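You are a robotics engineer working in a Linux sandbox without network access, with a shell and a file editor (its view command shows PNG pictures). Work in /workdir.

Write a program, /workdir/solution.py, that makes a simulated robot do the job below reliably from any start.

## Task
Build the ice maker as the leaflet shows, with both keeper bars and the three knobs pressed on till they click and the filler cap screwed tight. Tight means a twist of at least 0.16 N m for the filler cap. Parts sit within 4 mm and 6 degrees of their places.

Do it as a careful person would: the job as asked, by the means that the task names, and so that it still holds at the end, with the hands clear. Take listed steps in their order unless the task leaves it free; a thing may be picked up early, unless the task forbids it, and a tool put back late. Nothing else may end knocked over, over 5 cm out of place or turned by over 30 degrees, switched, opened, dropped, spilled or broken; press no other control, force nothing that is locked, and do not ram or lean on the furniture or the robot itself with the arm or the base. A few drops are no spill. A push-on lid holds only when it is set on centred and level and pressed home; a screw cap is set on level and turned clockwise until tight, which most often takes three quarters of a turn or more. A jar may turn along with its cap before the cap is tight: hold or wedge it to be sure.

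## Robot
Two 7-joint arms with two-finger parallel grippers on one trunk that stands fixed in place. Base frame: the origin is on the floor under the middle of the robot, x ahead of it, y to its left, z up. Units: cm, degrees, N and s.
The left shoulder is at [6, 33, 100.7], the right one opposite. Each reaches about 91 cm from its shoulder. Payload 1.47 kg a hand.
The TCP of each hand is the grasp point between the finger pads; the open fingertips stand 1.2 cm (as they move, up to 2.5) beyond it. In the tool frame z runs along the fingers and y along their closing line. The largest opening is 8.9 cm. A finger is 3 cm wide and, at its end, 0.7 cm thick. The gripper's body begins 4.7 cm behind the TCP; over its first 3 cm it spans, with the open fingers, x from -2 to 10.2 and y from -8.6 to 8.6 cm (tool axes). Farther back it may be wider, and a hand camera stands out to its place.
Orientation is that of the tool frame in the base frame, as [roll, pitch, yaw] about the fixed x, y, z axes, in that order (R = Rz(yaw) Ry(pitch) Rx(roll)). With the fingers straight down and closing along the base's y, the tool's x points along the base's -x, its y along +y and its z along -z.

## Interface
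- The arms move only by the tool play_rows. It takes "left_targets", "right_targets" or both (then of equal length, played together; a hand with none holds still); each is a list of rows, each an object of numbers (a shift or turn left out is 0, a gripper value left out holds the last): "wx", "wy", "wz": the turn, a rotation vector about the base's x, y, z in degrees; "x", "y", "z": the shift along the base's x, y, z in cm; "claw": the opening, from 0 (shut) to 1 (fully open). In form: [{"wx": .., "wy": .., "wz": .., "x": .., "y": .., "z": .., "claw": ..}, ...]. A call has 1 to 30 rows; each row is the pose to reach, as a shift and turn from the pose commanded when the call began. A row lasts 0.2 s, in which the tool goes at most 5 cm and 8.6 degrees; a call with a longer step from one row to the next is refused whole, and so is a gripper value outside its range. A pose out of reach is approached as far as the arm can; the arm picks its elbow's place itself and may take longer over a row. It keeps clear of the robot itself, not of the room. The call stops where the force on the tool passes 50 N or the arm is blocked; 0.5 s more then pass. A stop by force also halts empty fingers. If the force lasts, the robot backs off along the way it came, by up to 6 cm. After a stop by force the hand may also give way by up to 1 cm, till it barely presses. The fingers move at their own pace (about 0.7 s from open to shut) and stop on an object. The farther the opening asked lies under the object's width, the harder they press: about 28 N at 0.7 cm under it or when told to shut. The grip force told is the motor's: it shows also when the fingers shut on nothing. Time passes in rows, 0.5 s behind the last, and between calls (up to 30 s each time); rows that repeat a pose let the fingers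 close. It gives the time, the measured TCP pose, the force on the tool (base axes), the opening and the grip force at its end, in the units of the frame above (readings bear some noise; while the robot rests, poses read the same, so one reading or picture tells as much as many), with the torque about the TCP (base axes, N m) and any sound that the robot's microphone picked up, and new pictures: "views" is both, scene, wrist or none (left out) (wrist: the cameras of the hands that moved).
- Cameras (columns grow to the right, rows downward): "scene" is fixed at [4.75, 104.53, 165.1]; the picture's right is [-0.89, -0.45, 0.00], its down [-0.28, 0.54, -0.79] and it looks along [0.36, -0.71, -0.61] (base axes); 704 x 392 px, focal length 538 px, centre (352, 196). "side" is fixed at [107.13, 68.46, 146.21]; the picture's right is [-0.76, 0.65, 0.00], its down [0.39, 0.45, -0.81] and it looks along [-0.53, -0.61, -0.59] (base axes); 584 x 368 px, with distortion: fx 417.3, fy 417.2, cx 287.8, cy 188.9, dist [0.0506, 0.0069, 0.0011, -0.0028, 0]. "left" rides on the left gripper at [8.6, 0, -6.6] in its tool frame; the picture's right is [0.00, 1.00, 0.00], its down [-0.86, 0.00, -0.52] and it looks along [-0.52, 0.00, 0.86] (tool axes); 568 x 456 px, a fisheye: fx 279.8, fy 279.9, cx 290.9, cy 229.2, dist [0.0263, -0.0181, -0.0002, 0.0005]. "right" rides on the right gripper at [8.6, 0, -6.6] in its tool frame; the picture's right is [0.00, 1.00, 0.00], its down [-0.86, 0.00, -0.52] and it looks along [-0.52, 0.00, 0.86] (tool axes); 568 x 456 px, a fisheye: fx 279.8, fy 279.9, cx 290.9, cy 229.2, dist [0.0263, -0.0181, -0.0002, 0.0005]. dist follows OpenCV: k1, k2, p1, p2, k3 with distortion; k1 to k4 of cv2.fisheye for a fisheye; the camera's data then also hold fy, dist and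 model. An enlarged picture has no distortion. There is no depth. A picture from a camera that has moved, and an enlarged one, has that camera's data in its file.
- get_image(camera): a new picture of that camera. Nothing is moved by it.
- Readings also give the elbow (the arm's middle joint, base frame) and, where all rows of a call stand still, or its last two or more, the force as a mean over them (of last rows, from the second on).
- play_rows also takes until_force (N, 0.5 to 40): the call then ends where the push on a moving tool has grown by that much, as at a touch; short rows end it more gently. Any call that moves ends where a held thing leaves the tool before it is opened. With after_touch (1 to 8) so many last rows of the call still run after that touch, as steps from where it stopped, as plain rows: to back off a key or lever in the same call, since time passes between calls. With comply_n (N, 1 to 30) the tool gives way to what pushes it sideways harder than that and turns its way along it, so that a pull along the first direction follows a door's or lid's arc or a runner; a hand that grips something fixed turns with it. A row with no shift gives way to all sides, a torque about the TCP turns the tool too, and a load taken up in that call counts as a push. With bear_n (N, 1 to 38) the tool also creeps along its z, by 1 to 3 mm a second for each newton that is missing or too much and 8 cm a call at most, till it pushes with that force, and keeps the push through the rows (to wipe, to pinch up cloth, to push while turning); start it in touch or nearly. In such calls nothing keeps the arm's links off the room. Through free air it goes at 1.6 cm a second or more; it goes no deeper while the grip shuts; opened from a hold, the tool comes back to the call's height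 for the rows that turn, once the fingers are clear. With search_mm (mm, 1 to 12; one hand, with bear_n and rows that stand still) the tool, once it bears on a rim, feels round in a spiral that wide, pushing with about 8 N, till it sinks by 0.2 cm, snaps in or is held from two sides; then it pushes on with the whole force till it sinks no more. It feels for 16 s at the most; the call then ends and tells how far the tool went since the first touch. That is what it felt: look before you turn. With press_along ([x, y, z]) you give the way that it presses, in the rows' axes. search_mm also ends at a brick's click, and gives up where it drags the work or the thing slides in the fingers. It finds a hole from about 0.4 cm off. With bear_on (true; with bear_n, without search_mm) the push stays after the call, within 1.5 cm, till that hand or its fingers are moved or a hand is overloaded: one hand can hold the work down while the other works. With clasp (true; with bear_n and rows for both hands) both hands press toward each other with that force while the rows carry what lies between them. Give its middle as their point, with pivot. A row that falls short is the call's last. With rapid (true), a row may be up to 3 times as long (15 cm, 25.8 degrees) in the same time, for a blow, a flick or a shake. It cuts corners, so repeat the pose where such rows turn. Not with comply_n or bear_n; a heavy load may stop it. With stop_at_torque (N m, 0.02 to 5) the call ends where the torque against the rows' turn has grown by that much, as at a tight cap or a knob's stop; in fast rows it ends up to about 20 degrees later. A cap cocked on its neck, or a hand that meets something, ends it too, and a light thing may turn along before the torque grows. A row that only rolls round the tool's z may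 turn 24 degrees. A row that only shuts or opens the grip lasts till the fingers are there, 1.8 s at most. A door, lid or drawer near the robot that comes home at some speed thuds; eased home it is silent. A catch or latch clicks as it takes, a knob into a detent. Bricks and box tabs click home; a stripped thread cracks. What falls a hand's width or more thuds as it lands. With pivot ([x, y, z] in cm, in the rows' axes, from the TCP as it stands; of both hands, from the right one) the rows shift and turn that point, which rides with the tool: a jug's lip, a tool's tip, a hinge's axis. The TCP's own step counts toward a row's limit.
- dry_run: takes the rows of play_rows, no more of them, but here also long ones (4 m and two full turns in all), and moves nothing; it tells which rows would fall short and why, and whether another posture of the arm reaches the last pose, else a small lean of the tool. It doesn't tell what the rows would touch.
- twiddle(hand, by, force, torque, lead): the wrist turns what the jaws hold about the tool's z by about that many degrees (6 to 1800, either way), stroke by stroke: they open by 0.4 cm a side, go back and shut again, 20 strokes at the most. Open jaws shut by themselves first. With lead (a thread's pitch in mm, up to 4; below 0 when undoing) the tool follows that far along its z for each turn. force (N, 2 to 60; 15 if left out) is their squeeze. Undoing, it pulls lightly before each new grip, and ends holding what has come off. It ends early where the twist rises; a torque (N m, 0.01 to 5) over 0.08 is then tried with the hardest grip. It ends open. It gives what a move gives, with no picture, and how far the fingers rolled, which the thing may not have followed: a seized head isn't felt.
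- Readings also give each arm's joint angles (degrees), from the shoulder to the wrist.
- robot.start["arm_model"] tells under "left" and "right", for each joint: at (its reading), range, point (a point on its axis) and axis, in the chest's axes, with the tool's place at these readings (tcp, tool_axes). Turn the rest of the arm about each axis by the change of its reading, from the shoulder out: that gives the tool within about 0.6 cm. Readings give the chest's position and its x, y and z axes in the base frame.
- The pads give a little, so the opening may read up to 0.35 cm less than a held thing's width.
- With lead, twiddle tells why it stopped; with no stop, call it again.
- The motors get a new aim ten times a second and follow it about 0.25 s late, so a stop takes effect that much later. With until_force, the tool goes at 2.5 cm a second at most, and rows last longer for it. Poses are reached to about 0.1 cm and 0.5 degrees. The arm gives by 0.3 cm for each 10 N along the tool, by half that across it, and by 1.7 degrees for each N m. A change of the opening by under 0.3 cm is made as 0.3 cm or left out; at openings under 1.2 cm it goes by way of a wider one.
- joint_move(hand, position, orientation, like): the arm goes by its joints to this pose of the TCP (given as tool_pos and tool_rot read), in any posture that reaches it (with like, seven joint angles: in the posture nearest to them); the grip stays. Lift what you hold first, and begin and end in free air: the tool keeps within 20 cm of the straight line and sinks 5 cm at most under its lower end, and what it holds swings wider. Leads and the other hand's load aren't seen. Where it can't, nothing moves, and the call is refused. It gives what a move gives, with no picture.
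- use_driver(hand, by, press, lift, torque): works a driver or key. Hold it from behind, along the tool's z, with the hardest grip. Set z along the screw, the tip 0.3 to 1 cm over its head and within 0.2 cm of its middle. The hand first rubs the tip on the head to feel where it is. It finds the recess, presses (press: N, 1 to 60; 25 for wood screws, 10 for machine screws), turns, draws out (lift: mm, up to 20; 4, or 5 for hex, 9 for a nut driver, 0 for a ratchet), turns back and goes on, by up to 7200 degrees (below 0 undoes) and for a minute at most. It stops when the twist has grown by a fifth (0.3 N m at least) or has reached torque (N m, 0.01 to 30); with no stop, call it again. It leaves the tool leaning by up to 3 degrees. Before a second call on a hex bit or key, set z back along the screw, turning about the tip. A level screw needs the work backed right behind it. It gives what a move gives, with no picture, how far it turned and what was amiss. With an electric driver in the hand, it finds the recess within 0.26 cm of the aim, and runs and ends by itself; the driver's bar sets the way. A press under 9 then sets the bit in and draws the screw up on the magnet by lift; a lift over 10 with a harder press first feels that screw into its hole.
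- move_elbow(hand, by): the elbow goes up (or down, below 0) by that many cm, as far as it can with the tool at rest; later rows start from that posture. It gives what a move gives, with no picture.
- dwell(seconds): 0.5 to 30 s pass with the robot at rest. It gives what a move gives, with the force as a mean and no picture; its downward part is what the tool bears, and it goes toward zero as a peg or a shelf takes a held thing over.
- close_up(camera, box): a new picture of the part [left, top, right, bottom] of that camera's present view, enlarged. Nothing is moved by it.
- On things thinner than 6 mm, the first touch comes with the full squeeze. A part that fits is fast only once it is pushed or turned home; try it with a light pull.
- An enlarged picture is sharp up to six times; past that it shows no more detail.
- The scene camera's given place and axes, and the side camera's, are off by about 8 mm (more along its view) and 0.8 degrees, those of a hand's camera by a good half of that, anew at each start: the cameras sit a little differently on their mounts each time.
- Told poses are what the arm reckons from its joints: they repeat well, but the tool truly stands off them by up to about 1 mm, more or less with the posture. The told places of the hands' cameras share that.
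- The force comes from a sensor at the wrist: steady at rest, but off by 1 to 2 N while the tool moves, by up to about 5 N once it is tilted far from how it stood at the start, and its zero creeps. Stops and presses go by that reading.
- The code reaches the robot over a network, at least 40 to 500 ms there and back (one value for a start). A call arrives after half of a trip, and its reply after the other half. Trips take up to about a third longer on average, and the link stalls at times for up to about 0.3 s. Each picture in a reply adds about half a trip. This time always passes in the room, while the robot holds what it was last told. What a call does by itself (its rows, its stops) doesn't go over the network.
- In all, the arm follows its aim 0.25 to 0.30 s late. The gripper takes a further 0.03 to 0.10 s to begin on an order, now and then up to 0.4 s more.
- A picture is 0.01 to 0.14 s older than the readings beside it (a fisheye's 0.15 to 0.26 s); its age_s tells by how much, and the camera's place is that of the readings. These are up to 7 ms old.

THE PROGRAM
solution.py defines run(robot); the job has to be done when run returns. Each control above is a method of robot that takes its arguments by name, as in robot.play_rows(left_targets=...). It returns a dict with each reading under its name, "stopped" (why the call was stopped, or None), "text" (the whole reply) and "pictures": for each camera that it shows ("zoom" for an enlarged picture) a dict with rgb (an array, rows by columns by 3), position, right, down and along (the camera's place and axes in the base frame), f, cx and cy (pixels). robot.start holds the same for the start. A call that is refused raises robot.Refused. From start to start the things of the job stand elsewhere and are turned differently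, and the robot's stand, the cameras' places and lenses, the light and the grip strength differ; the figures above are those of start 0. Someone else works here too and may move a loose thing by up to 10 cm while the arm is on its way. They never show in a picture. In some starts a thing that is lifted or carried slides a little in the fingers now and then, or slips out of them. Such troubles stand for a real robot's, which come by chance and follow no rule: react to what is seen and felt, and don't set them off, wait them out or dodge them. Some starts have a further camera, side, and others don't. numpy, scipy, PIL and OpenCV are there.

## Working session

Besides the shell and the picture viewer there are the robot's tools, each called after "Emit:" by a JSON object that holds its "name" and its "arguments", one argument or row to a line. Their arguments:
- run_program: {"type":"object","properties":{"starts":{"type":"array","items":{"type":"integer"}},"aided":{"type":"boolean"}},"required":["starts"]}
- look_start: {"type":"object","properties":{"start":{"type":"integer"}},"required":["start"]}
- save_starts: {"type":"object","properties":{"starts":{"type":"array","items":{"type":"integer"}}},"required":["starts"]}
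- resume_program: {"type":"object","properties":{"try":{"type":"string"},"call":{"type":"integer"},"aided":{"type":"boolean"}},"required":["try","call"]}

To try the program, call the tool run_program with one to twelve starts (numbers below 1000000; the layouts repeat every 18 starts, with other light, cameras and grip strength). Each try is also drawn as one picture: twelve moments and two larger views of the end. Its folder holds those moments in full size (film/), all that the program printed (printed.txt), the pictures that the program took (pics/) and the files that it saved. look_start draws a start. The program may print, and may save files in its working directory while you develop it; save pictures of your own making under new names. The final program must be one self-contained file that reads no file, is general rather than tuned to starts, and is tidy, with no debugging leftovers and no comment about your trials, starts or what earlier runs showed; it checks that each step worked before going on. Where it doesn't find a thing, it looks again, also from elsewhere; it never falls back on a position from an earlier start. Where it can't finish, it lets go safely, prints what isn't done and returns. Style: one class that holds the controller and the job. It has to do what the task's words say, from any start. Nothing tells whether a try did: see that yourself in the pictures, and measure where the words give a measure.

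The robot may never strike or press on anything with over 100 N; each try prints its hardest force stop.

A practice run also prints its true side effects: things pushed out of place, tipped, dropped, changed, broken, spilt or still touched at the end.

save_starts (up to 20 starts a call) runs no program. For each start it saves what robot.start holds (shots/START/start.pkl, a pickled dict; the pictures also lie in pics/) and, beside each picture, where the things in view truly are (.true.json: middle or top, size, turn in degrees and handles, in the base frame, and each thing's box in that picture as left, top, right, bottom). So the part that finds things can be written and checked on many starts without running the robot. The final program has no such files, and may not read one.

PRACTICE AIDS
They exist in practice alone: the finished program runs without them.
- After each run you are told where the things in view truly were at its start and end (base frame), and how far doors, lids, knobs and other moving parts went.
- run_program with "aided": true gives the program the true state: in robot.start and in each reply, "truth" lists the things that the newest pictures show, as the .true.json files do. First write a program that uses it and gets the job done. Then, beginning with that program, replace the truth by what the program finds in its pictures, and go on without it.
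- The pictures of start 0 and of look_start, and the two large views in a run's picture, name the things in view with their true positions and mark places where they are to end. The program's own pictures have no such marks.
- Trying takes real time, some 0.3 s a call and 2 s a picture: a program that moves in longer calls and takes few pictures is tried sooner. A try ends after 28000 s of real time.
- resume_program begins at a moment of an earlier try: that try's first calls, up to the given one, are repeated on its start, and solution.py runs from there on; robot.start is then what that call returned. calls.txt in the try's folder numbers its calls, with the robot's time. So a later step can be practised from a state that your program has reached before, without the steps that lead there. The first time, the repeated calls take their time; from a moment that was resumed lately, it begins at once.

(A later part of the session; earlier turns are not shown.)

```bash
cd /workdir && cat p2_vision.py
```

```text
# ---------------------------------------------------------------------------- vision

BINS = 8  # edge directions told apart; one more map holds a colour


def make_view(picture, tool, mount, opening):
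    image = cv2.GaussianBlur(picture["rgb"].astype(np.float32), (0, 0), 0.7)
    grain = np.median(contrast(image[:, 1:] - image[:, :-1], image[:, 1:]))
    return Record(image=image, f=picture["f"], centre=vec(picture["cx"], picture["cy"]),
                  tool=tool, camera=tool @ mount, opening=opening,
                  faint=max(0.006, 1.2 * grain))


def project(view, points):
    local = (points - view.camera[:3, 3]) @ view.camera[:3, :3]
    return view.centre + view.f * local[..., :2] / np.maximum(local[..., 2:], 1e-3)


def sample(image, pixels):
    pixels = pixels.astype(np.float32)
    return cv2.remap(image, pixels[..., 0], pixels[..., 1], cv2.INTER_LINEAR,
                     borderMode=cv2.BORDER_REPLICATE)


def contrast(change, colour):
    return norm(change, axis=-1) / (norm(colour, axis=-1) + 60)


def blueness(image):
    return (image[..., 2] - image[..., 0]) / (image[..., 2] + image[..., 0] + 10)


def has_colour(image, colour):
    """How well each pixel shows the colour, from 0 to 1."""
    red, green, blue = np.moveaxis(image, -1, 0)
    if colour == "blue":
        level = (blueness(image) - 0.1) / 0.1
    elif colour == "green":
        level = ((green - np.maximum(red, blue)) / (green + 10) - 0.08) / 0.1
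    else:
        level = (0.24 - abs(blueness(image))) / 0.08
    return np.clip(level, 0, 1)


def feature_maps(image, colour):
    """Edge strength by direction of the edge's normal, and the colour, each from 0 to 1."""
    gx, gy = cv2.Sobel(image, -1, 1, 0) / 8, cv2.Sobel(image, -1, 0, 1) / 8
    u = cv2.GaussianBlur((gx * gx - gy * gy).sum(2), (0, 0), 0.7)
    v = cv2.GaussianBlur((2 * gx * gy).sum(2), (0, 0), 0.7)
    size = np.hypot(u, v) + 1e-6
    strength = size / (norm(image, axis=2) + 60) ** 2
    strength = strength / (strength + 0.02 ** 2)
    maps = [strength * np.clip((u * np.cos(a) + v * np.sin(a)) / size, 0, 1) ** 2
            for a in np.arange(BINS) * 2 * np.pi / BINS]
    return np.array(maps + [has_colour(image, colour)], np.float32)


def direction_bin(tangent):
    normal = np.arctan2(tangent[..., 0], -tangent[..., 1])
    return np.round(normal * BINS / np.pi).astype(int) % BINS


def widened(maps, radius):
    """The maps made tolerant of a shift by this many pixels."""
    radius = max(1, round(radius))
    disc = cv2.getStructuringElement(cv2.MORPH_ELLIPSE, (2 * radius + 1,) * 2)
    edges = [cv2.GaussianBlur(cv2.dilate(m, disc), (0, 0), 0.7 * radius) for m in maps[:BINS]]
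    return np.array(edges + [cv2.GaussianBlur(maps[BINS], (0, 0), 0.7 * radius)])


def hidden(points, eye, solids, grow):
    """Which points have one of the solids, grown by that much, between them and the eye."""
    out = np.zeros(len(points), bool)
    for solid in solids:
        room = solid[:, 3] + grow - points @ solid[:, :3].T
        rate = (eye - points) @ solid[:, :3].T
        t = room / np.where(abs(rate) < 1e-9, 1e-9, rate)
        enter = np.where(rate < 0, t, 0).max(1)
        out |= enter < np.where(rate >= 0, t, 1).min(1).clip(None, 1)
    return out


def in_sight(view, points, blockers):
    """Which points are in the picture and not behind the hand or a (solids, pose, grow)."""
    eye = view.camera[:3, 3]
    pixels = project(view, points)
    seen = ((pixels > 4) & (pixels < vec(*view.image.shape[1::-1]) - 5)).all(1)
    for solids, m, grow in [(hand_solids(view.opening), view.tool, 0.12), *blockers]:
        back = inv(m)
        seen[seen] = ~hidden(carried(back, points[seen]), carried(back, eye), solids, grow)
    return seen


def outline(edges, m, eye):
    """Places and tangents of a model's edge points as they show from the eye."""
    places, tangents, bulge = carried(m, edges[:, :3]), edges[:, 3:6] @ m[:3, :3].T, edges[:, 6:]
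    toward = eye - places
    toward -= tangents * (toward * tangents).sum(1, keepdims=True)
    distance = norm(toward, axis=1, keepdims=True) + 1e-9
    toward /= distance
    sine = np.clip(bulge / distance, -0.9, 0.9)
    offset = np.cross(tangents, toward) * np.sqrt(1 - sine ** 2) + toward * sine
    return places + bulge * offset, tangents


def visible_edges(view, shape, m, others):
    eye = view.camera[:3, 3]
    places, tangents = outline(shape.edges, m, eye)
    blockers = [(shape.solids, m, -0.04)] + [(o.solids, at, 0.05) for o, at in others]
    across = abs((unit(places - eye) * tangents).sum(1)) < 0.93
    return np.flatnonzero(across & in_sight(view, places, blockers))


def visible_marks(view, shape, m, others):
    marks = carried(m, shape.marks)
    return marks[in_sight(view, marks, [(o.solids, at, 0.05) for o, at in others])]


def nearest_edges(view, places, tangents, reach):
    """For each model point its normal in the picture, the offset of the edge along that normal
    (pixels, within reach) and that edge's strength."""
    pixels = project(view, places)
    along = unit(project(view, places + 0.01 * tangents) - pixels)
    normals = along[:, ::-1] * (-1, 1)
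    offsets = np.arange(-reach - 1, reach + 1.01, 0.5)
    rays = pixels[:, None] + offsets[None, :, None] * normals[:, None]
    profile = sum(sample(view.image, rays + k * along[:, None]) for k in (-1.5, 0, 1.5)) / 3
    slope = contrast(profile[:, 2:] - profile[:, :-2], profile[:, 1:-1])
    before, here, after = slope[:, :-2], slope[:, 1:-1], slope[:, 2:]
    strength = np.clip(here / view.faint - 1, 0, None)
    strength = strength / (strength + 4) * ((here > before) & (here >= after))
    offsets = offsets[2:-2]
    best = np.arange(len(places)), (strength * np.exp(-1.4 * (offsets / reach) ** 2)).argmax(1)
    a, b, c = before[best], here[best], after[best]
    fine = 0.25 * np.clip((a - c) / np.minimum(a - 2 * b + c, -1e-9), -1, 1)
    return normals, offsets[best[1]] + fine, strength[best]


def pixel_size(view, m):
    """Centimetres to a pixel at a pose's place."""
    return max(6, (m[:3, 3] - view.camera[:3, 3]) @ view.camera[:3, 2]) / view.f


def displaced(guess, axes, offset):
    """The guess (or a stack) shifted along and turned about these axes by six numbers."""
    return axes @ pose(offset[..., :3], offset[..., 3:]) @ inv(axes) @ guess


def rough_offsets(view, shape, guess, spread, axes, others):
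    """A few likely offsets from the guess, by a random search that narrows in rounds."""
    index = visible_edges(view, shape, guess, others)
    if len(index) < 12:
        return []
    random = np.random.default_rng(0)
    places, tangents = outline(shape.edges[random.permutation(index)[:140]], guess,
                               view.camera[:3, 3])
    layer = direction_bin(project(view, places + 0.01 * tangents) - project(view, places))
    marks = visible_marks(view, shape, guess, others)
    weights = np.r_[np.full(len(places), 1 / len(places)),
                    np.full(len(marks), 0.3 / max(1, len(marks)))]
    layer = np.r_[layer, np.full(len(marks), BINS)]
    points = carried(inv(guess), np.r_[places, marks])
    half = cv2.resize(view.image, None, fx=0.5, fy=0.5, interpolation=cv2.INTER_AREA)
    maps = feature_maps(half, shape.colour)
    lever = np.sqrt((norm(places - axes[:3, 3], axis=1) ** 2).mean())
    per_cm = np.repeat([1, np.degrees(1 / lever)], 3)

    def scores(offsets, tolerant):
        poses = displaced(guess, axes, offsets)
        moved = points @ poses[:, :3, :3].transpose(0, 2, 1) + poses[:, None, :3, 3]
        pixels = np.clip(project(view, moved) / 2 + 0.25, 0, vec(*half.shape[1::-1]) - 1)
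        columns, rows = np.moveaxis(pixels.astype(int), -1, 0)
        prior = 0.01 * ((offsets / spread) ** 2).sum(1)
        return tolerant[layer, rows, columns] @ weights - prior

    offsets = random.normal(size=(3000, 6)) * spread
    offsets[0] = 0
    for tolerance in (0.2, 0.12, 0.06):
        tolerant = widened(maps, tolerance / pixel_size(view, guess) / 2)
        for _ in range(2):
            best = offsets[np.argsort(-scores(offsets, tolerant))[:40]]
            step = np.minimum(0.5 * spread, tolerance * per_cm)
            children = np.repeat(best, 20, axis=0) + random.normal(size=(800, 6)) * step
            offsets = np.r_[best, children]
    kept = []
    for offset in best:
        if all(norm((offset - other) / per_cm) > 0.25 for other in kept):
            kept.append(offset)
    return kept[:3]


def polish(view, shape, guess, spread, axes, others, offset):
    """Least-squares fit of the model's edges to the picture's, and how well they then agree."""
    eye = view.camera[:3, 3]
    size = pixel_size(view, guess)
    slack = max(1.1, 0.04 / size)
    for step, reach in enumerate(np.array([5, 4, 3, 2.5, 2, 2, 2]) * slack):
        m = displaced(guess, axes, offset)
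        if step % 3 == 0:
            index = visible_edges(view, shape, m, others)
            if len(index) < 12:
                return None
        places, tangents = outline(shape.edges[index], m, eye)
        normals, miss, strength = nearest_edges(view, places, tangents, round(reach))
        pixels = project(view, places)
        pull = np.stack([((project(view, places + 1e-4 * e) - pixels) * normals).sum(1) / 1e-4
                         for e in np.eye(3)], 1)
        twist = np.radians(np.cross(places - carried(axes, offset[:3]), pull))
        jacobian = np.c_[pull @ axes[:3, :3], twist @ axes[:3, :3]]
        weight = strength / (1 + (miss / (0.3 * reach)) ** 2)
        weight *= min(1, 40 / (weight.sum() + 1e-9)) / (0.5 * slack) ** 2
        certainty = jacobian.T @ (jacobian * weight[:, None])
        offset = offset + np.linalg.solve(certainty + np.diag(spread ** -2),
                                          jacobian.T @ (weight * miss) - offset / spread ** 2)
    m = displaced(guess, axes, offset)
    agrees = (abs(miss) < slack) & (strength > 0.08)
    key = agrees[shape.key[index]].mean() if shape.key[index].sum() > 5 else None
    marks = visible_marks(view, shape, m, others)
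    tint = has_colour(sample(view.image, project(view, marks)[None]), shape.colour).mean() \
        if len(marks) else 1.0
    if shape.halo:
        middle = carried(m, shape.marks.mean(0))
        halo = project(view, ring(middle, shape.halo, unit(eye - middle), 12)[:, :3])
        tint -= has_colour(sample(view.image, halo[None]), shape.colour).mean()
    match = agrees.sum() / (len(index) + 10) - 0.005 * ((offset / spread) ** 2).sum()
    return Record(pose=m, offset=offset, agreement=agrees.mean(), count=len(index), tint=tint,
                  key=key, certainty=certainty, match=match,
                  score=match + 0.3 * tint + 0.1 * (key or 0))


def best_of(fits):
    return max(filter(None, fits), key=lambda found: found.score, default=None)


def favoured(*fits):
    """The first of the fits, unless the edges of a later one match clearly better."""
    best = None
    for found in filter(None, fits):
        if best is None or found.match > best.match + 0.05:
            best = found
    return best


def fit(view, shape, guess, spread, others=(), axes=None):
    """The best fit of a model near a guess, or None if too little of it is in sight.

    `spread` tells how far off the guess may be: three shifts along and three turns about `axes`
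    (the base's axes at the guess's place unless given). `others` are (model, pose) in the way.
    """
    axes = pose(guess[:3, 3]) if axes is None else axes
    spread = vec(*spread)

    def best_from(offsets):
        return best_of(polish(view, shape, guess, spread, axes, others, o) for o in offsets)

    best = best_from(rough_offsets(view, shape, guess, spread, axes, others))
    if best is None or not 0.4 < best.agreement < 0.9:
        return best
    nudges = np.diag(np.minimum(spread, 0.12))[np.argsort(-spread[:3], kind="stable")[:2]]
    return best_of([best, best_from(best.offset + np.r_[nudges, -nudges])])


def table_grid(centre, radius, height, cell):
    """Points of a level square grid: rows run along y and columns along x."""
    steps = np.arange(-radius, radius, cell)
    x, y = np.meshgrid(centre[0] + steps, centre[1] + steps)
    return np.dstack([x, y, np.full_like(x, height)])


def scan(view, shape, rest, centre, radius, yaws, count):
    """The likeliest poses of a part that lies as `rest` does, at any place and of these yaws.

    The picture is laid out flat at each height at which the model has level edges, and the
    model's points are summed there for all places at once.
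    """
    cell, margin = 0.25, 56
    places, tangents = outline(shape.edges, rest, rest[:3, 3] + Z * 60)
    back = inv(rest)
    usable = ~hidden(carried(back, places), carried(back, rest[:3, 3] + Z * 60), shape.solids,
                     -0.04) & (abs(tangents[:, 2]) < 0.7)
    index = np.random.default_rng(0).permutation(np.flatnonzero(usable))[:110]
    marks = carried(rest, shape.marks)
    points = np.r_[places[index], marks] - rest[:3, 3] * (1, 1, 0)
    weights = np.r_[np.full(len(index), 1 / len(index)), np.full(len(marks), 0.4 / len(marks))]
    if shape.halo:
        points = np.r_[points, ring(points[len(index):].mean(0), shape.halo, Z, 12)[:, :3]]
        weights = np.r_[weights, np.full(12, -0.05)]
    heights = np.round(points[:, 2])
    maps = {}
    for height in np.unique(heights):
        grid = table_grid(centre, radius, points[heights == height, 2].mean(), cell / 2)
        pixels = project(view, grid)
        inside = ((pixels > 0) & (pixels < view.image.shape[1::-1])).all(2)
        layers = widened(feature_maps(sample(view.image, pixels), shape.colour), 1) * inside
        maps[height] = np.pad(layers[:, ::2, ::2], ((0, 0), (margin,) * 2, (margin,) * 2))
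    grid = grid[::2, ::2]
    n = len(grid)
    best, best_yaw = np.zeros((n, n), np.float32), np.zeros((n, n))
    for yaw in yaws:
        spin = pose(turn=Z * yaw)
        cells = np.round(carried(spin, points)[:, :2] / cell).astype(int) + margin
        layers = np.r_[direction_bin(carried(spin, tangents[index])),
                       np.full(len(points) - len(index), BINS)]
        total = np.zeros((n, n), np.float32)
        for (column, row), height, layer, weight in zip(cells, heights, layers, weights):
            cv2.scaleAdd(maps[height][layer, row:row + n, column:column + n], weight, total, total)
        best_yaw[total > best] = yaw
        best = np.maximum(best, total)
    peaks = np.argwhere((best == cv2.dilate(best, np.ones((13, 13)))) & (best > 0.5))
    peaks = sorted(map(tuple, peaks), key=lambda peak: -best[peak])[:count]
    level = shifted(rest, rest[:3, 3] * (-1, -1, 0))
    return [pose(grid[peak] * (1, 1, 0), Z * best_yaw[peak]) @ level for peak in peaks]


def distinct(things, apart):
    """The records by falling score, without those that lie this near to a better one."""
    kept = []
    for thing in sorted(things, key=lambda t: -t.score):
        if all(norm((thing.pose - other.pose)[:2, 3]) > apart for other in kept):
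            kept.append(thing)
    return kept
```

```bash
cd /workdir && sed -n 1,500p p3_job.py
```

```text
# ---------------------------------------------------------------------------- the parts

def grips(place, headings, width, leans=(0, 12, 24)):
    """Tool poses in a part's axes. A lean adds reach and leaves the fingertips where they are."""
    tip = fingertip(width)
    return [downward(vec(*place) + Z * (1.5 * np.sin(np.radians(lean)) - tip), heading, lean)
            @ pose(-tip * Z) for lean in leans for heading in headings]


def part(name, shape, hand, grips, opening, width, twins=(0,), base=0, aim=(0, 0, 7), back=0):
    """`opening` and `width` are the jaws' before and in the grip, `twins` the yaws at which the
    part is the same, `base` its origin's height over what it lies on. It is aimed from `aim` off
    its seat, and `back` farther from the camera, so that both show."""
    places = shape.edges[:, :3]
    size = np.ptp(places, axis=0)
    is_round, is_long = len(twins) > 2, size.max() > 10
    step = 360 if is_round else 3 if is_long else 15
    return Record(name=name, shape=shape, hand=hand, grips=grips, opening=opening, width=width,
                  twins=twins, base=base, aim=vec(*aim), back=back, is_round=is_round,
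                  is_long=is_long, apart=max(2.5, 0.8 * size[:2].min()),
                  yaws=range(0, 360 // len(twins), step))


ANY_YAW = range(0, 360, 30)
FRAME = part("frame", frame_model(), "left",
             grips((0, 6.3, 8.7), (0, 180), 1.4) + grips((0, -6.3, 8.7), (0, 180), 1.4),
             4.5, 1.4)
DRAWER = part("drawer", drawer_model(), "left", grips((0, -7.15, 3.6), (0, 180), 1.7, (0, 12)),
              4.0, 1.68, aim=(0, -15.4, 0.9))
TRAY = part("tray", tray_model(), "right", grips((0, 0, 4.8), (270, 90), 0.4),
            2.5, 0.4, aim=(0, 0, 6), back=2)
BAR = part("keeper bar", bar_model(), "right", grips((0, 0, 2.75), (180,), 1.4),
           2.8, 1.4, (0, 180), aim=(0, 0, 3.6))
KNOB = part("knob", knob_model(), "right",
            grips((0, -0.4, 1.55), (270,), 2.7, (0, 25)) + grips((0, -0.4, 1.55), (90,), 2.7, (0,)),
            4.2, 2.68, base=1.39, aim=(0, -3.6, 0))
COVER = part("cover", cover_model(), "left", grips((0, 0, 4.5), (270, 90), 4.2),
             6.5, 4.2, (0, 180), back=6)
STRAINER = part("strainer", strainer_model(), "right", grips((0, 0, 4.3), (215,), 1.0),
                3.0, 1.0, ANY_YAW, back=4)
CAP = part("filler cap", cap_model(), "right", grips((0, 0, 2.9), (215,), 4.9),
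           7.5, 4.92, ANY_YAW, back=4)
CAP_ON_NECK = part(CAP.name, CAP.shape, "left", grips((0, 0, 2.9), (205,), 4.9, (0,)), 6.5, 4.92)

COLUMNS = (6.6, 0, -6.6)
SEATS = {  # in the frame's axes
    DRAWER.name: [pose((0, 0, 0.5))],
    TRAY.name: [pose((x, 0, 6.55)) for x in COLUMNS],
    BAR.name: [pose((0, y, 9.2)) for y in (6.3, -6.3)],
    KNOB.name: [pose((x, -8.7, 8.33)) for x in COLUMNS],
    COVER.name: [pose((0, 0, 10.2))],
    STRAINER.name: [pose((0, 0, 12.68))],
    CAP.name: [pose((0, 0, 13.75))],  # before it is turned down
}
FRAME_BULK = [box(-10.6, 10.6, -9.8, 7, 0, 12)]
TABLE_HEIGHT = 74.0
BOARD = 0.8  # thickness of the boards that the parts come on
PRESS_FORCE = 37  # at which a press without a click is given up
CAP_TORQUE = 0.25  # N m, with a margin over what counts as tight
POSE_SCATTER = (0.04, 0.1)  # cm and degrees, of the hand's told pose
LANDINGS = (0.6, 2.8, 6.5, 9, 12.3)  # heights of what a falling part may come to rest on
OVER_PARTS, OVER_FRAME = 6, 14  # heights at which a carried part clears them
CELL = 0.5  # of the map of the table

ARMS = {  # `swivel` keeps the elbow up and off the wall; `posture` starts the search for joints
    "left": Record(shoulder=vec(6, 33, 0), swivel=15, posture=(-50, 15, 50, 110, -10, 70, 0),
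                   park=downward((42, 42, 104), 180)),
    "right": Record(shoulder=vec(6, -33, 0), swivel=62, posture=(-90, -55, 95, 110, 55, 75, 0),
                    park=downward((42, -30, 104), 180)),
}


def rectangle(x0, x1, y0, y1):
    """Points about a centimetre apart that fill a rectangle on the table."""
    xs, ys = (np.linspace(a, b, round(b - a) + 1) for a, b in ((x0, x1), (y0, y1)))
    return vec(*[(x, y, 0) for x in xs for y in ys])


def extent(part, m):
    return carried(m, part.shape.edges[:, :3])


def away_from_camera(tool):
    return -unit(tool[:3, 0] * (1, 1, 0))


def above(grasp):
    """The tool pose from which the camera has a part in sight that is gripped at `grasp`."""
    return shifted(grasp, 7 * Z + 3 * away_from_camera(grasp))


# ---------------------------------------------------------------------------- the job

class IceMakerJob:
    """Drives the two arms through the steps of the leaflet."""

    def __init__(self, robot):
        self.robot = robot
        self.state = robot.start
        self.mounts = dict.fromkeys(ARMS, CAMERA_MOUNT)
        self.table = TABLE_HEIGHT
        self.wood = None  # the blueness below which a pixel shows the table
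        self.grid = table_grid((55, 5), 50, self.table, CELL)
        self.seen = self.bare = None  # maps of the table
        self.edge = None  # x of the table's near edge
        self.frame = None
        self.stand = None  # where the frame was set down
        self.built = []  # (part, seat)
        self.loose = []  # records of part, pose and score
        self.held = None  # record of part, pose in the tool, and where it was taken
        self.left_at = None  # where the part in work left the hand
        self.way_out = None  # (hand, tool pose) to go back to after a setback
        self.clicks = 0
        self.cap_tight = False

    # ------------------------------------------------------------------------ kinematics

    def tool(self, hand):
        m = pose(self.state[f"{hand}_tool_pos"])
        m[:3, :3] = Rotation.from_euler("xyz", self.state[f"{hand}_tool_rot"], True).as_matrix()
        return m

    def opening(self, hand):
        return self.state[f"{hand}_gripper_width"]

    def chain(self, hand, angles):
        """The joints' places and axes, and the tool's pose, at these joint angles."""
        arm = self.robot.start["arm_model"][hand]
        m, places, axes = pose(self.state["chest position"]), [], []
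        for at, point, axis, angle in zip(arm["at"], arm["point"], arm["axis"], angles):
            places.append(carried(m, point))
            axes.append(m[:3, :3] @ axis)
            m = m @ pose(point, unit(vec(*axis)) * (angle - at)) @ pose(-vec(*point))
        tool = pose(arm["tcp"])
        tool[:3, :3] = np.transpose(arm["tool_axes"])
        return np.array(places), np.array(axes), m @ tool

    def joints_for(self, hand, goal):
        """Joint angles that reach a tool pose with some room to spare, or None."""
        angles = vec(*ARMS[hand].posture)
        for _ in range(60):
            places, axes, tool = self.chain(hand, angles)
            turn = turn_of(goal @ inv(tool))
            if abs(turn @ axes[6]) > 20:
                angles[6] += turn @ axes[6]
                continue
            miss = np.r_[goal[:3, 3] - tool[:3, 3], 30 * np.radians(turn),
                         10 * (np.radians(ARMS[hand].swivel) - swivel(places))]
            if abs(miss).max() < 0.05:
                return self.best_branch(hand, angles)
            nudged = [places + 1e-4 * np.cross(axis, places - place) * (np.arange(7) > j)[:, None]
                      for j, (place, axis) in enumerate(zip(places, axes))]
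            jacobian = np.r_[np.cross(axes, tool[:3, 3] - places).T, 30 * axes.T,
                             [[1e5 * (swivel(p) - swivel(places)) for p in nudged]]]
            step = np.degrees(np.linalg.solve(jacobian.T @ jacobian + 0.5 * np.eye(7),
                                              jacobian.T @ miss))
            angles += step * min(1, 15 / abs(step).max())
        return None

    def best_branch(self, hand, angles):
        """Of the two ways that the shoulder gives one posture, the one farther from its stops."""
        low, high = np.transpose(self.robot.start["arm_model"][hand]["range"])
        twin = angles * (1, -1, 1, 1, 1, 1, 1) + (180, 0, 180, 0, 0, 0, 0)
        angles = min(((a + 180) % 360 - 180 for a in (angles, twin)), key=lambda a: norm(a[:3]))
        usable = (angles > low + 6).all() and (angles < high - 6).all() and angles[3] > 22
        return angles if usable else None

    def reaches(self, hand, *goals):
        return all(self.joints_for(hand, goal) is not None for goal in goals)

    def within_reach(self, hand, goal):
        """The pose, drawn toward the shoulder as far as needed, and the joint angles for it."""
        inward = unit((ARMS[hand].shoulder - goal[:3, 3]) * (1, 1, 0))
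        for distance in range(0, 20, 2):
            angles = self.joints_for(hand, shifted(goal, inward * distance))
            if angles is not None:
                return shifted(goal, inward * distance), angles
        raise RuntimeError("out of reach")

    # ------------------------------------------------------------------------ motion

    def command(self, control, **arguments):
        """Has the robot act, keeps its readings and counts the clicks that it hears."""
        self.state = getattr(self.robot, control)(**arguments)
        self.clicks += any(line.startswith("heard") and ("snap" in line or "click" in line)
                           for line in self.state["text"].splitlines())

    def move(self, hand, *goals, pace=3.0, spin=6.5, rest=1, opening=None, **options):
        """Goes straight through these tool poses; tells whether something stopped it.

        `pace` and `spin` are the longest shift and turn of a row; `rest` rows stand at the end.
        """
        path, last = [], self.tool(hand)
        for goal in goals:
            distance, angle = gap(last, goal)
            n = int(max(distance / pace, angle / spin)) + 1
            path += [between(last, goal, k / n) for k in range(1, n + 1)]
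            last = goal
        path += [last] * rest
        while path:
            start, rows = self.tool(hand), []
            while path and len(rows) < 30 and gap(start, path[0])[1] < 170:
                m = path.pop(0)
                step = np.r_[m[:3, 3] - start[:3, 3], turn_of(m @ inv(start))]
                rows.append(dict(zip(("x", "y", "z", "wx", "wy", "wz"), step.tolist())))
            if opening is not None:
                rows[0]["claw"] = opening / FULL_OPENING
            self.command("play_rows", **{f"{hand}_targets": rows}, **options)
            if self.state["stopped"]:
                return True
        return False

    def go(self, hand, *goals, **options):
        """A move that must arrive."""
        if self.move(hand, *goals, **options):
            raise RuntimeError(self.state["stopped"])
        if not is_near(self.tool(hand), goals[-1], 2, 5):
            raise RuntimeError("the arm fell short")

    def settle(self, hand, goal):
        for _ in range(3):
            if not is_near(self.tool(hand), goal, 0.04, 0.25):
                self.go(hand, goal)

    def nudge(self, **shifts):
        """Shifts the aims of the named hands, however far a load holds the hands off them."""
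        n = int(max(map(norm, shifts.values())) / 0.3) + 1
        shares = np.minimum(np.arange(1, n + 3) / n, 1)
        self.command("play_rows", **{
            f"{hand}_targets": [dict(zip("xyz", (share * shift).tolist())) for share in shares]
            for hand, shift in shifts.items()})

    def set_opening(self, hand, opening):
        self.command("play_rows", **{f"{hand}_targets": [{"claw": opening / FULL_OPENING}]})

    def fly(self, hand, goal, opening=None):
        """Takes the empty hand to a pose: straight if near, else through the free air above."""
        if not is_near(self.tool(hand), goal, 8, 30):
            ceiling = self.table + 24
            if self.tool(hand)[2, 3] < ceiling - 1:
                start = self.tool(hand)
                self.move(hand, shifted(start, Z * min(6, ceiling - start[2, 3])),
                          self.within_reach(hand, raised_to(start, ceiling))[0], pace=4, rest=0)
            high, angles = self.within_reach(hand, raised_to(goal, ceiling))
            orientation = Rotation.from_matrix(high[:3, :3]).as_euler("xyz", True)
            self.command("joint_move", hand=hand, position=high[:3, 3].tolist(),
                         orientation=orientation.tolist(), like=angles.tolist())
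        self.go(hand, goal, pace=4, opening=opening)

    def park(self, hand):
        if gap(self.tool(hand), ARMS[hand].park)[0] > 2:
            self.fly(hand, ARMS[hand].park)

    # ------------------------------------------------------------------------ looking

    def look(self, hand, points, margin):
        """An enlarged picture from the hand's camera that takes in these points and a margin."""
        lens = self.robot.start["pictures"][hand]
        tool = self.tool(hand)
        rays = carried(inv(tool @ self.mounts[hand]), points)
        depths = np.maximum(rays[:, 2:], 3)
        low = np.maximum(((rays[:, :2] - margin) / depths).min(0), (-1.3, -1.3))
        high = np.minimum(((rays[:, :2] + margin) / depths).max(0), (1.3, 0.7))
        low, high = np.minimum(low, high - 0.35), np.maximum(high, low + 0.35)
        flat = np.dstack(np.meshgrid(*np.linspace(low, high, 5).T))
        off_axis = norm(flat, axis=2, keepdims=True) + 1e-9
        pixels = (lens["cx"], lens["cy"]) + lens["f"] * flat * np.arctan(off_axis) / off_axis
        corners = vec(pixels[:, 0, 0].max(), pixels[0, :, 1].max(),
                      pixels[:, -1, 0].min(), pixels[-1, :, 1].min())
        corners = corners.clip(0, lens["rgb"].shape[1::-1] * 2)
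        reply = self.robot.close_up(camera=hand, box=corners.astype(int).tolist())
        return make_view(reply["pictures"]["zoom"], tool, self.mounts[hand], self.opening(hand))

    def overview(self, hand, x, y, height=44):
        """A wide picture from above a place on the table."""
        self.park("left" if hand == "right" else "right")
        tool = downward((x, y, self.table + height), 180, 20) @ pose(-CAMERA_MOUNT[:3, 3])
        self.fly(hand, self.within_reach(hand, tool)[0], FULL_OPENING)
        return self.look(hand, [(x, y, self.table)], 0.62 * height)

    def hover(self, part, at, grasp):
        """A close picture of a part, from above the pose in which it is gripped."""
        self.fly(part.hand, above(grasp), part.opening)
        return self.look(part.hand, extent(part, at), 2)

    def view_frame(self, hand, heading, lean):
        """A picture of the whole frame, with the hand at this heading and lean."""
        tool = downward(carried(self.frame, 6 * Z), heading, lean) @ pose(-CAMERA_MOUNT[:3, 3])
        tool = shifted(tool, -26 * (tool @ CAMERA_MOUNT)[:3, 2])
        self.fly(hand, self.within_reach(hand, tool)[0], FULL_OPENING)
        return self.look(hand, extent(FRAME, self.frame), 1.5)

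    def assembly(self):
        """A model of what is built. Parts with play in their seats only hide the others."""
        firm = [(p.shape, seat) for p, seat in self.built if p is BAR or p is COVER]
        slack = [(p.shape, seat) for p, seat in self.built if p in (TRAY, KNOB, STRAINER, CAP)]
        return joined([(FRAME.shape, np.eye(4)), *firm], slack)

    def in_the_way(self):
        return [] if self.frame is None else [(self.assembly(), self.frame)]

    def measure(self, view, part, guess, others=()):
        """The best fit of a part that lies about at the guess, if it is a plausible one.

        It is taken to lie level, on the table or a board, unless another pose fits clearly better.
        """
        def tilted(m, shift, tilt):
            tilts = tilt * (part is not BAR) + 0.1, tilt * (part is not KNOB) + 0.1
            return fit(view, part.shape, m, (0.5, 0.5, shift, *tilts, turn), others, m)

        yaws = {KNOB.name: range(0, 360, 45), TRAY.name: (0, 180)}.get(part.name, (0,))
        turn = 15 if part is KNOB else 3
        best = level = best_of(fit(view, part.shape, spun(levelled(guess), yaw),
                                   (0.5, 0.5, 0.4, 0.2, 0.2, turn), others) for yaw in yaws)
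        if level and part is not FRAME:
            rise = level.pose[2, 3] - part.base - self.table
            height = self.table + part.base + BOARD * (rise > BOARD / 2)
            flat = rise < 2 * BOARD and fit(view, part.shape, levelled(level.pose, height),
                                            (0.3, 0.3, 0.02, 0.1, 0.1, turn / 3), others)
            turned = spun(guess, yaw_of(level.pose) - yaw_of(guess))
            best = favoured(flat, level, tilted(turned, 0.4, 3 if part.is_long else 10))
            if best.agreement < 0.75 and self.left_at is not None:
                best = favoured(best, tilted(guess, 0.8, 10), tilted(best.pose, 0.8, 10))
        if best and best.agreement > 0.5 and (best.tint > 0.55 or part is DRAWER):
            return best
        return None

    def spot(self, view, part, count):
        """Records of the likeliest parts of a kind that lie anywhere in a picture."""
        height, width = view.image.shape[:2]
        ray = view.camera[:3, :3] @ np.r_[(vec(width, height) / 2 - view.centre) / view.f, 1]
        depth = (self.table - view.camera[2, 3]) / ray[2]
        centre, radius = view.camera[:3, 3] + ray * depth, min(36, 0.6 * depth * width / view.f)
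        others = [] if part is FRAME else self.in_the_way()
        heights = (0,) if part is FRAME else LANDINGS[:1 if self.left_at is None else None]
        guesses = [guess for height in heights
                   for guess in scan(view, part.shape, pose(Z * (self.table + part.base + height)),
                                     centre, radius, part.yaws, count + 3)]
        if part is DRAWER:  # its model also matches the frame's walls
            guesses = [guess for guess in guesses if norm((guess - self.frame)[:2, 3]) > 9]
        fits = filter(None, (self.measure(view, part, guess, others) for guess in guesses))
        seats = [self.frame @ seat for kind, seat in self.built if kind is part]
        return distinct([Record(part=part, pose=found.pose, score=found.score) for found in fits
                         if all(gap(found.pose, seat)[0] > 1.5 for seat in seats)],
                        part.apart)[:count]

    def missing(self, part):
        return len(SEATS[part.name]) - sum(p is part for p, _ in self.built)

    def take_note(self, view, part):
        """Adds what a picture shows of a kind of part to the list of loose things."""
        count = self.missing(part)
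        known = [thing for thing in self.loose if thing.part is part]
        self.loose = [thing for thing in self.loose if thing.part is not part] \
            + distinct(known + self.spot(view, part, count), part.apart)[:count]

    def sweep(self, hand, near):
        """Wide pictures of the whole bench, beginning near a place."""
        yield self.overview(hand, *near[:2], height=32)
        ys = (-28, -12, 4) if hand == "right" else (6, 24, 42)
        places = [vec(self.edge + x, y) for x in (10, 26) for y in ys]
        for place in sorted(places, key=lambda place: norm(place - near[:2])):
            yield self.overview(hand, *place, height=36)

    def track(self, view, others=(), spread=0.5):
        """Updates the frame's pose from a picture; tells whether it showed where expected."""
        found = fit(view, self.assembly(), self.frame, (spread, spread, 0.04, 0.1, 0.1, 4 * spread),
                    others)
        if not found or found.agreement < 0.55 or found.count < 60:
            return False
        self.frame = levelled(found.pose, self.table)
        return True

    def find_frame(self, hand):
        """Looks for the frame, with all that is in it, round its last place."""
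        last = self.frame
        for view in self.sweep(hand, last[:3, 3]):
            yaws = yaw_of(last) + np.arange(-87, 90, 3)
            for self.frame in [last, *scan(view, self.assembly(), pose(Z * self.table),
                                           last[:2, 3], 25, yaws, 3)]:
                if self.track(view) and self.track(view):
                    return
        self.frame = last
        raise RuntimeError("the frame is not to be seen")

    def calibrate(self, hand, angles):
        """Finds how the camera sits on the hand, from views of the frame at these (heading, lean).

        This also gives the frame's pose and the table's height. Returns the views.
        """
        views = [self.view_frame(hand, heading, lean) for heading, lean in angles]
        mount, frame = self.mounts[hand], self.frame
        table_doubt = 0.15 if self.table == TABLE_HEIGHT else 0.03

        def misses(values, shots):
            error, standing = pose(values[:3], values[3:6]), pose(values[6:9], Z * values[9])
            rows = [values[:6] / 0.5, [(values[8] - self.table) / table_doubt]]
            for view, found in shots:
                m = view.camera @ inv(error) @ inv(view.camera) @ standing
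                miss = np.r_[m[:3, 3] - found.pose[:3, 3], turn_of(m @ inv(found.pose))]
                scatter = inv(found.certainty) + np.diag(np.repeat(POSE_SCATTER, 3) ** 2)
                rows.append(np.linalg.solve(np.linalg.cholesky(scatter), miss))
            return np.concatenate(rows)

        for spread in ((0.7, 0.7, 0.6, 1, 1, 2), (0.15, 0.15, 0.15, 0.4, 0.4, 0.4)):
            shots = [(view, fit(view, FRAME.shape, frame, spread)) for view in views]
            shots = [(view, found) for view, found in shots if found and found.agreement > 0.6]
            best = least_squares(misses, np.r_[np.zeros(6), frame[:3, 3], yaw_of(frame)],
                                 args=(shots,))
            mount, frame = mount @ pose(best.x[:3], best.x[3:6]), pose(best.x[6:9], Z * best.x[9])
            for view in views:
                view.camera = view.tool @ mount
        if len(shots) < 3 or best.cost > 20:
            raise RuntimeError("the views of the frame disagree")
        self.mounts[hand], self.frame, self.table = mount, frame, frame[2, 3]
        return views

    # ------------------------------------------------------------------------ the table

    def shows_table(self, view, points):
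        return blueness(sample(view.image, project(view, points)[None])[0]) < self.wood

    def chart(self, view):
        """Enters in the map where a picture shows bare table."""
        points = self.grid.reshape(-1, 3)
        seen = in_sight(view, points, [(FRAME.shape.solids, self.frame, 0.8)])
        bare = blueness(sample(view.image, project(view, self.grid))) < self.wood
        self.seen |= seen.reshape(bare.shape)
        self.bare |= seen.reshape(bare.shape) & bare

    def covered(self, m, hx, hy):
        """The cells of the map under a rectangle of these half sizes."""
        return (abs(carried(inv(m), self.grid)[..., :2]) < (hx, hy)).all(2)

    def room_map(self, bare):
        """For each cell the distance to the nearest obstacle; below zero within one."""
        free = cv2.medianBlur((bare | (self.grid[..., 0] < self.edge + 1.5)).astype(np.uint8), 3)
        outside, inside = (cv2.distanceTransform(cells, cv2.DIST_L2, 3) for cells in (free, 1 - free))
        return CELL * (outside - inside)

    def room_at(self, room, points):
        cells = np.round((points[..., :2] - self.grid[0, 0, :2]) / CELL).astype(int)
        cells = cells.clip(0, len(room) - 1)
        return room[cells[..., 1], cells[..., 0]].min(-1)

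    def free_place(self, yaw, wish, front):
        """A pose for the frame on bare table near a wished place, with room `front` cm ahead."""
        drawers = [self.covered(thing.pose, 11, 9) for thing in self.loose if thing.part is DRAWER]
        taken = np.any([np.zeros_like(self.bare), *drawers], axis=0)
        now, later = self.room_map(self.bare & ~taken), self.room_map(self.bare | taken)
        best, places = None, vec(*wish, self.table) + rectangle(-2, 14, -16, 16)
        for turn in (0, -8, 8, -16, 16):
            spin = pose(turn=Z * (yaw + turn))
            under = self.room_at(now, places[:, None] + carried(spin, rectangle(-10.6, 10.6, -7, 7)))
            ahead = self.room_at(later, places[:, None]
                                 + carried(spin, rectangle(-10.2, 10.2, -7 - front, -7)))
            cost = 20 * np.maximum(0, 1.5 - under) + 3 * np.maximum(0, 1.5 - ahead) \
                + abs(places[:, :2] - wish) @ (0.5, 0.1) + abs(turn) / 8
            if best is None or cost.min() < best[0]:
                best = cost.min(), under[cost.argmin()], shifted(spin, places[cost.argmin()])
        if best[1] < 0.4:
            raise RuntimeError("no room for the frame")
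        return best[2]

    def faces_right(self, views):
        """Whether the drawer opening is on the side it is taken to be: the table shows through."""
        flipped, votes = self.frame @ pose(turn=Z * 180), 0
        for view in views:
            for sign, m, other in ((1, self.frame, flipped), (-1, flipped, self.frame)):
                points = carried(m, rectangle(-8, 8, -11, -8))
                through = in_sight(view, points, [(FRAME.shape.solids, m, 0.4)]) \
                    & hidden(carried(inv(other), points), carried(inv(other), view.camera[:3, 3]),
                             FRAME.shape.solids[1:2], 0)
                votes += sign * (self.shows_table(view, points) - 0.3)[through].sum()
        return votes >= 0

    def survey(self):
        """Finds the frame, the free table round it and the loose parts."""
        views = []
        for x, y in ((52, 8), (62, 0), (44, 16), (56, 28), (48, -10)):
            views.append(self.overview("left", x, y))
            frames = self.spot(views[-1], FRAME, 1)
            if frames and frames[0].score > 1:
                break
        else:
            raise RuntimeError("the frame is not to be seen")
        self.frame = levelled(frames[0].pose, self.table)
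        self.wood = 0.62 * np.percentile(blueness(views[0].image), 15)
        self.seen, self.bare = np.zeros((2, *self.grid.shape[:2]), bool)
        self.chart(views[0])
        self.edge = self.grid[0, np.argmax(self.bare.sum(0) > 16), 0]
        views.append(self.overview("left", self.edge + 16, self.frame[1, 3] - 14))
        views.append(self.overview("left", self.edge + 22, 34))
        for view in views:
            self.chart(view)
        self.bare |= ~self.seen & self.covered(self.frame, 18, 14) | self.covered(self.frame, 11.6, 8)
        if not self.faces_right(views):
            self.frame = self.frame @ pose(turn=Z * 180)
        self.loose = []
        for view in views:
```

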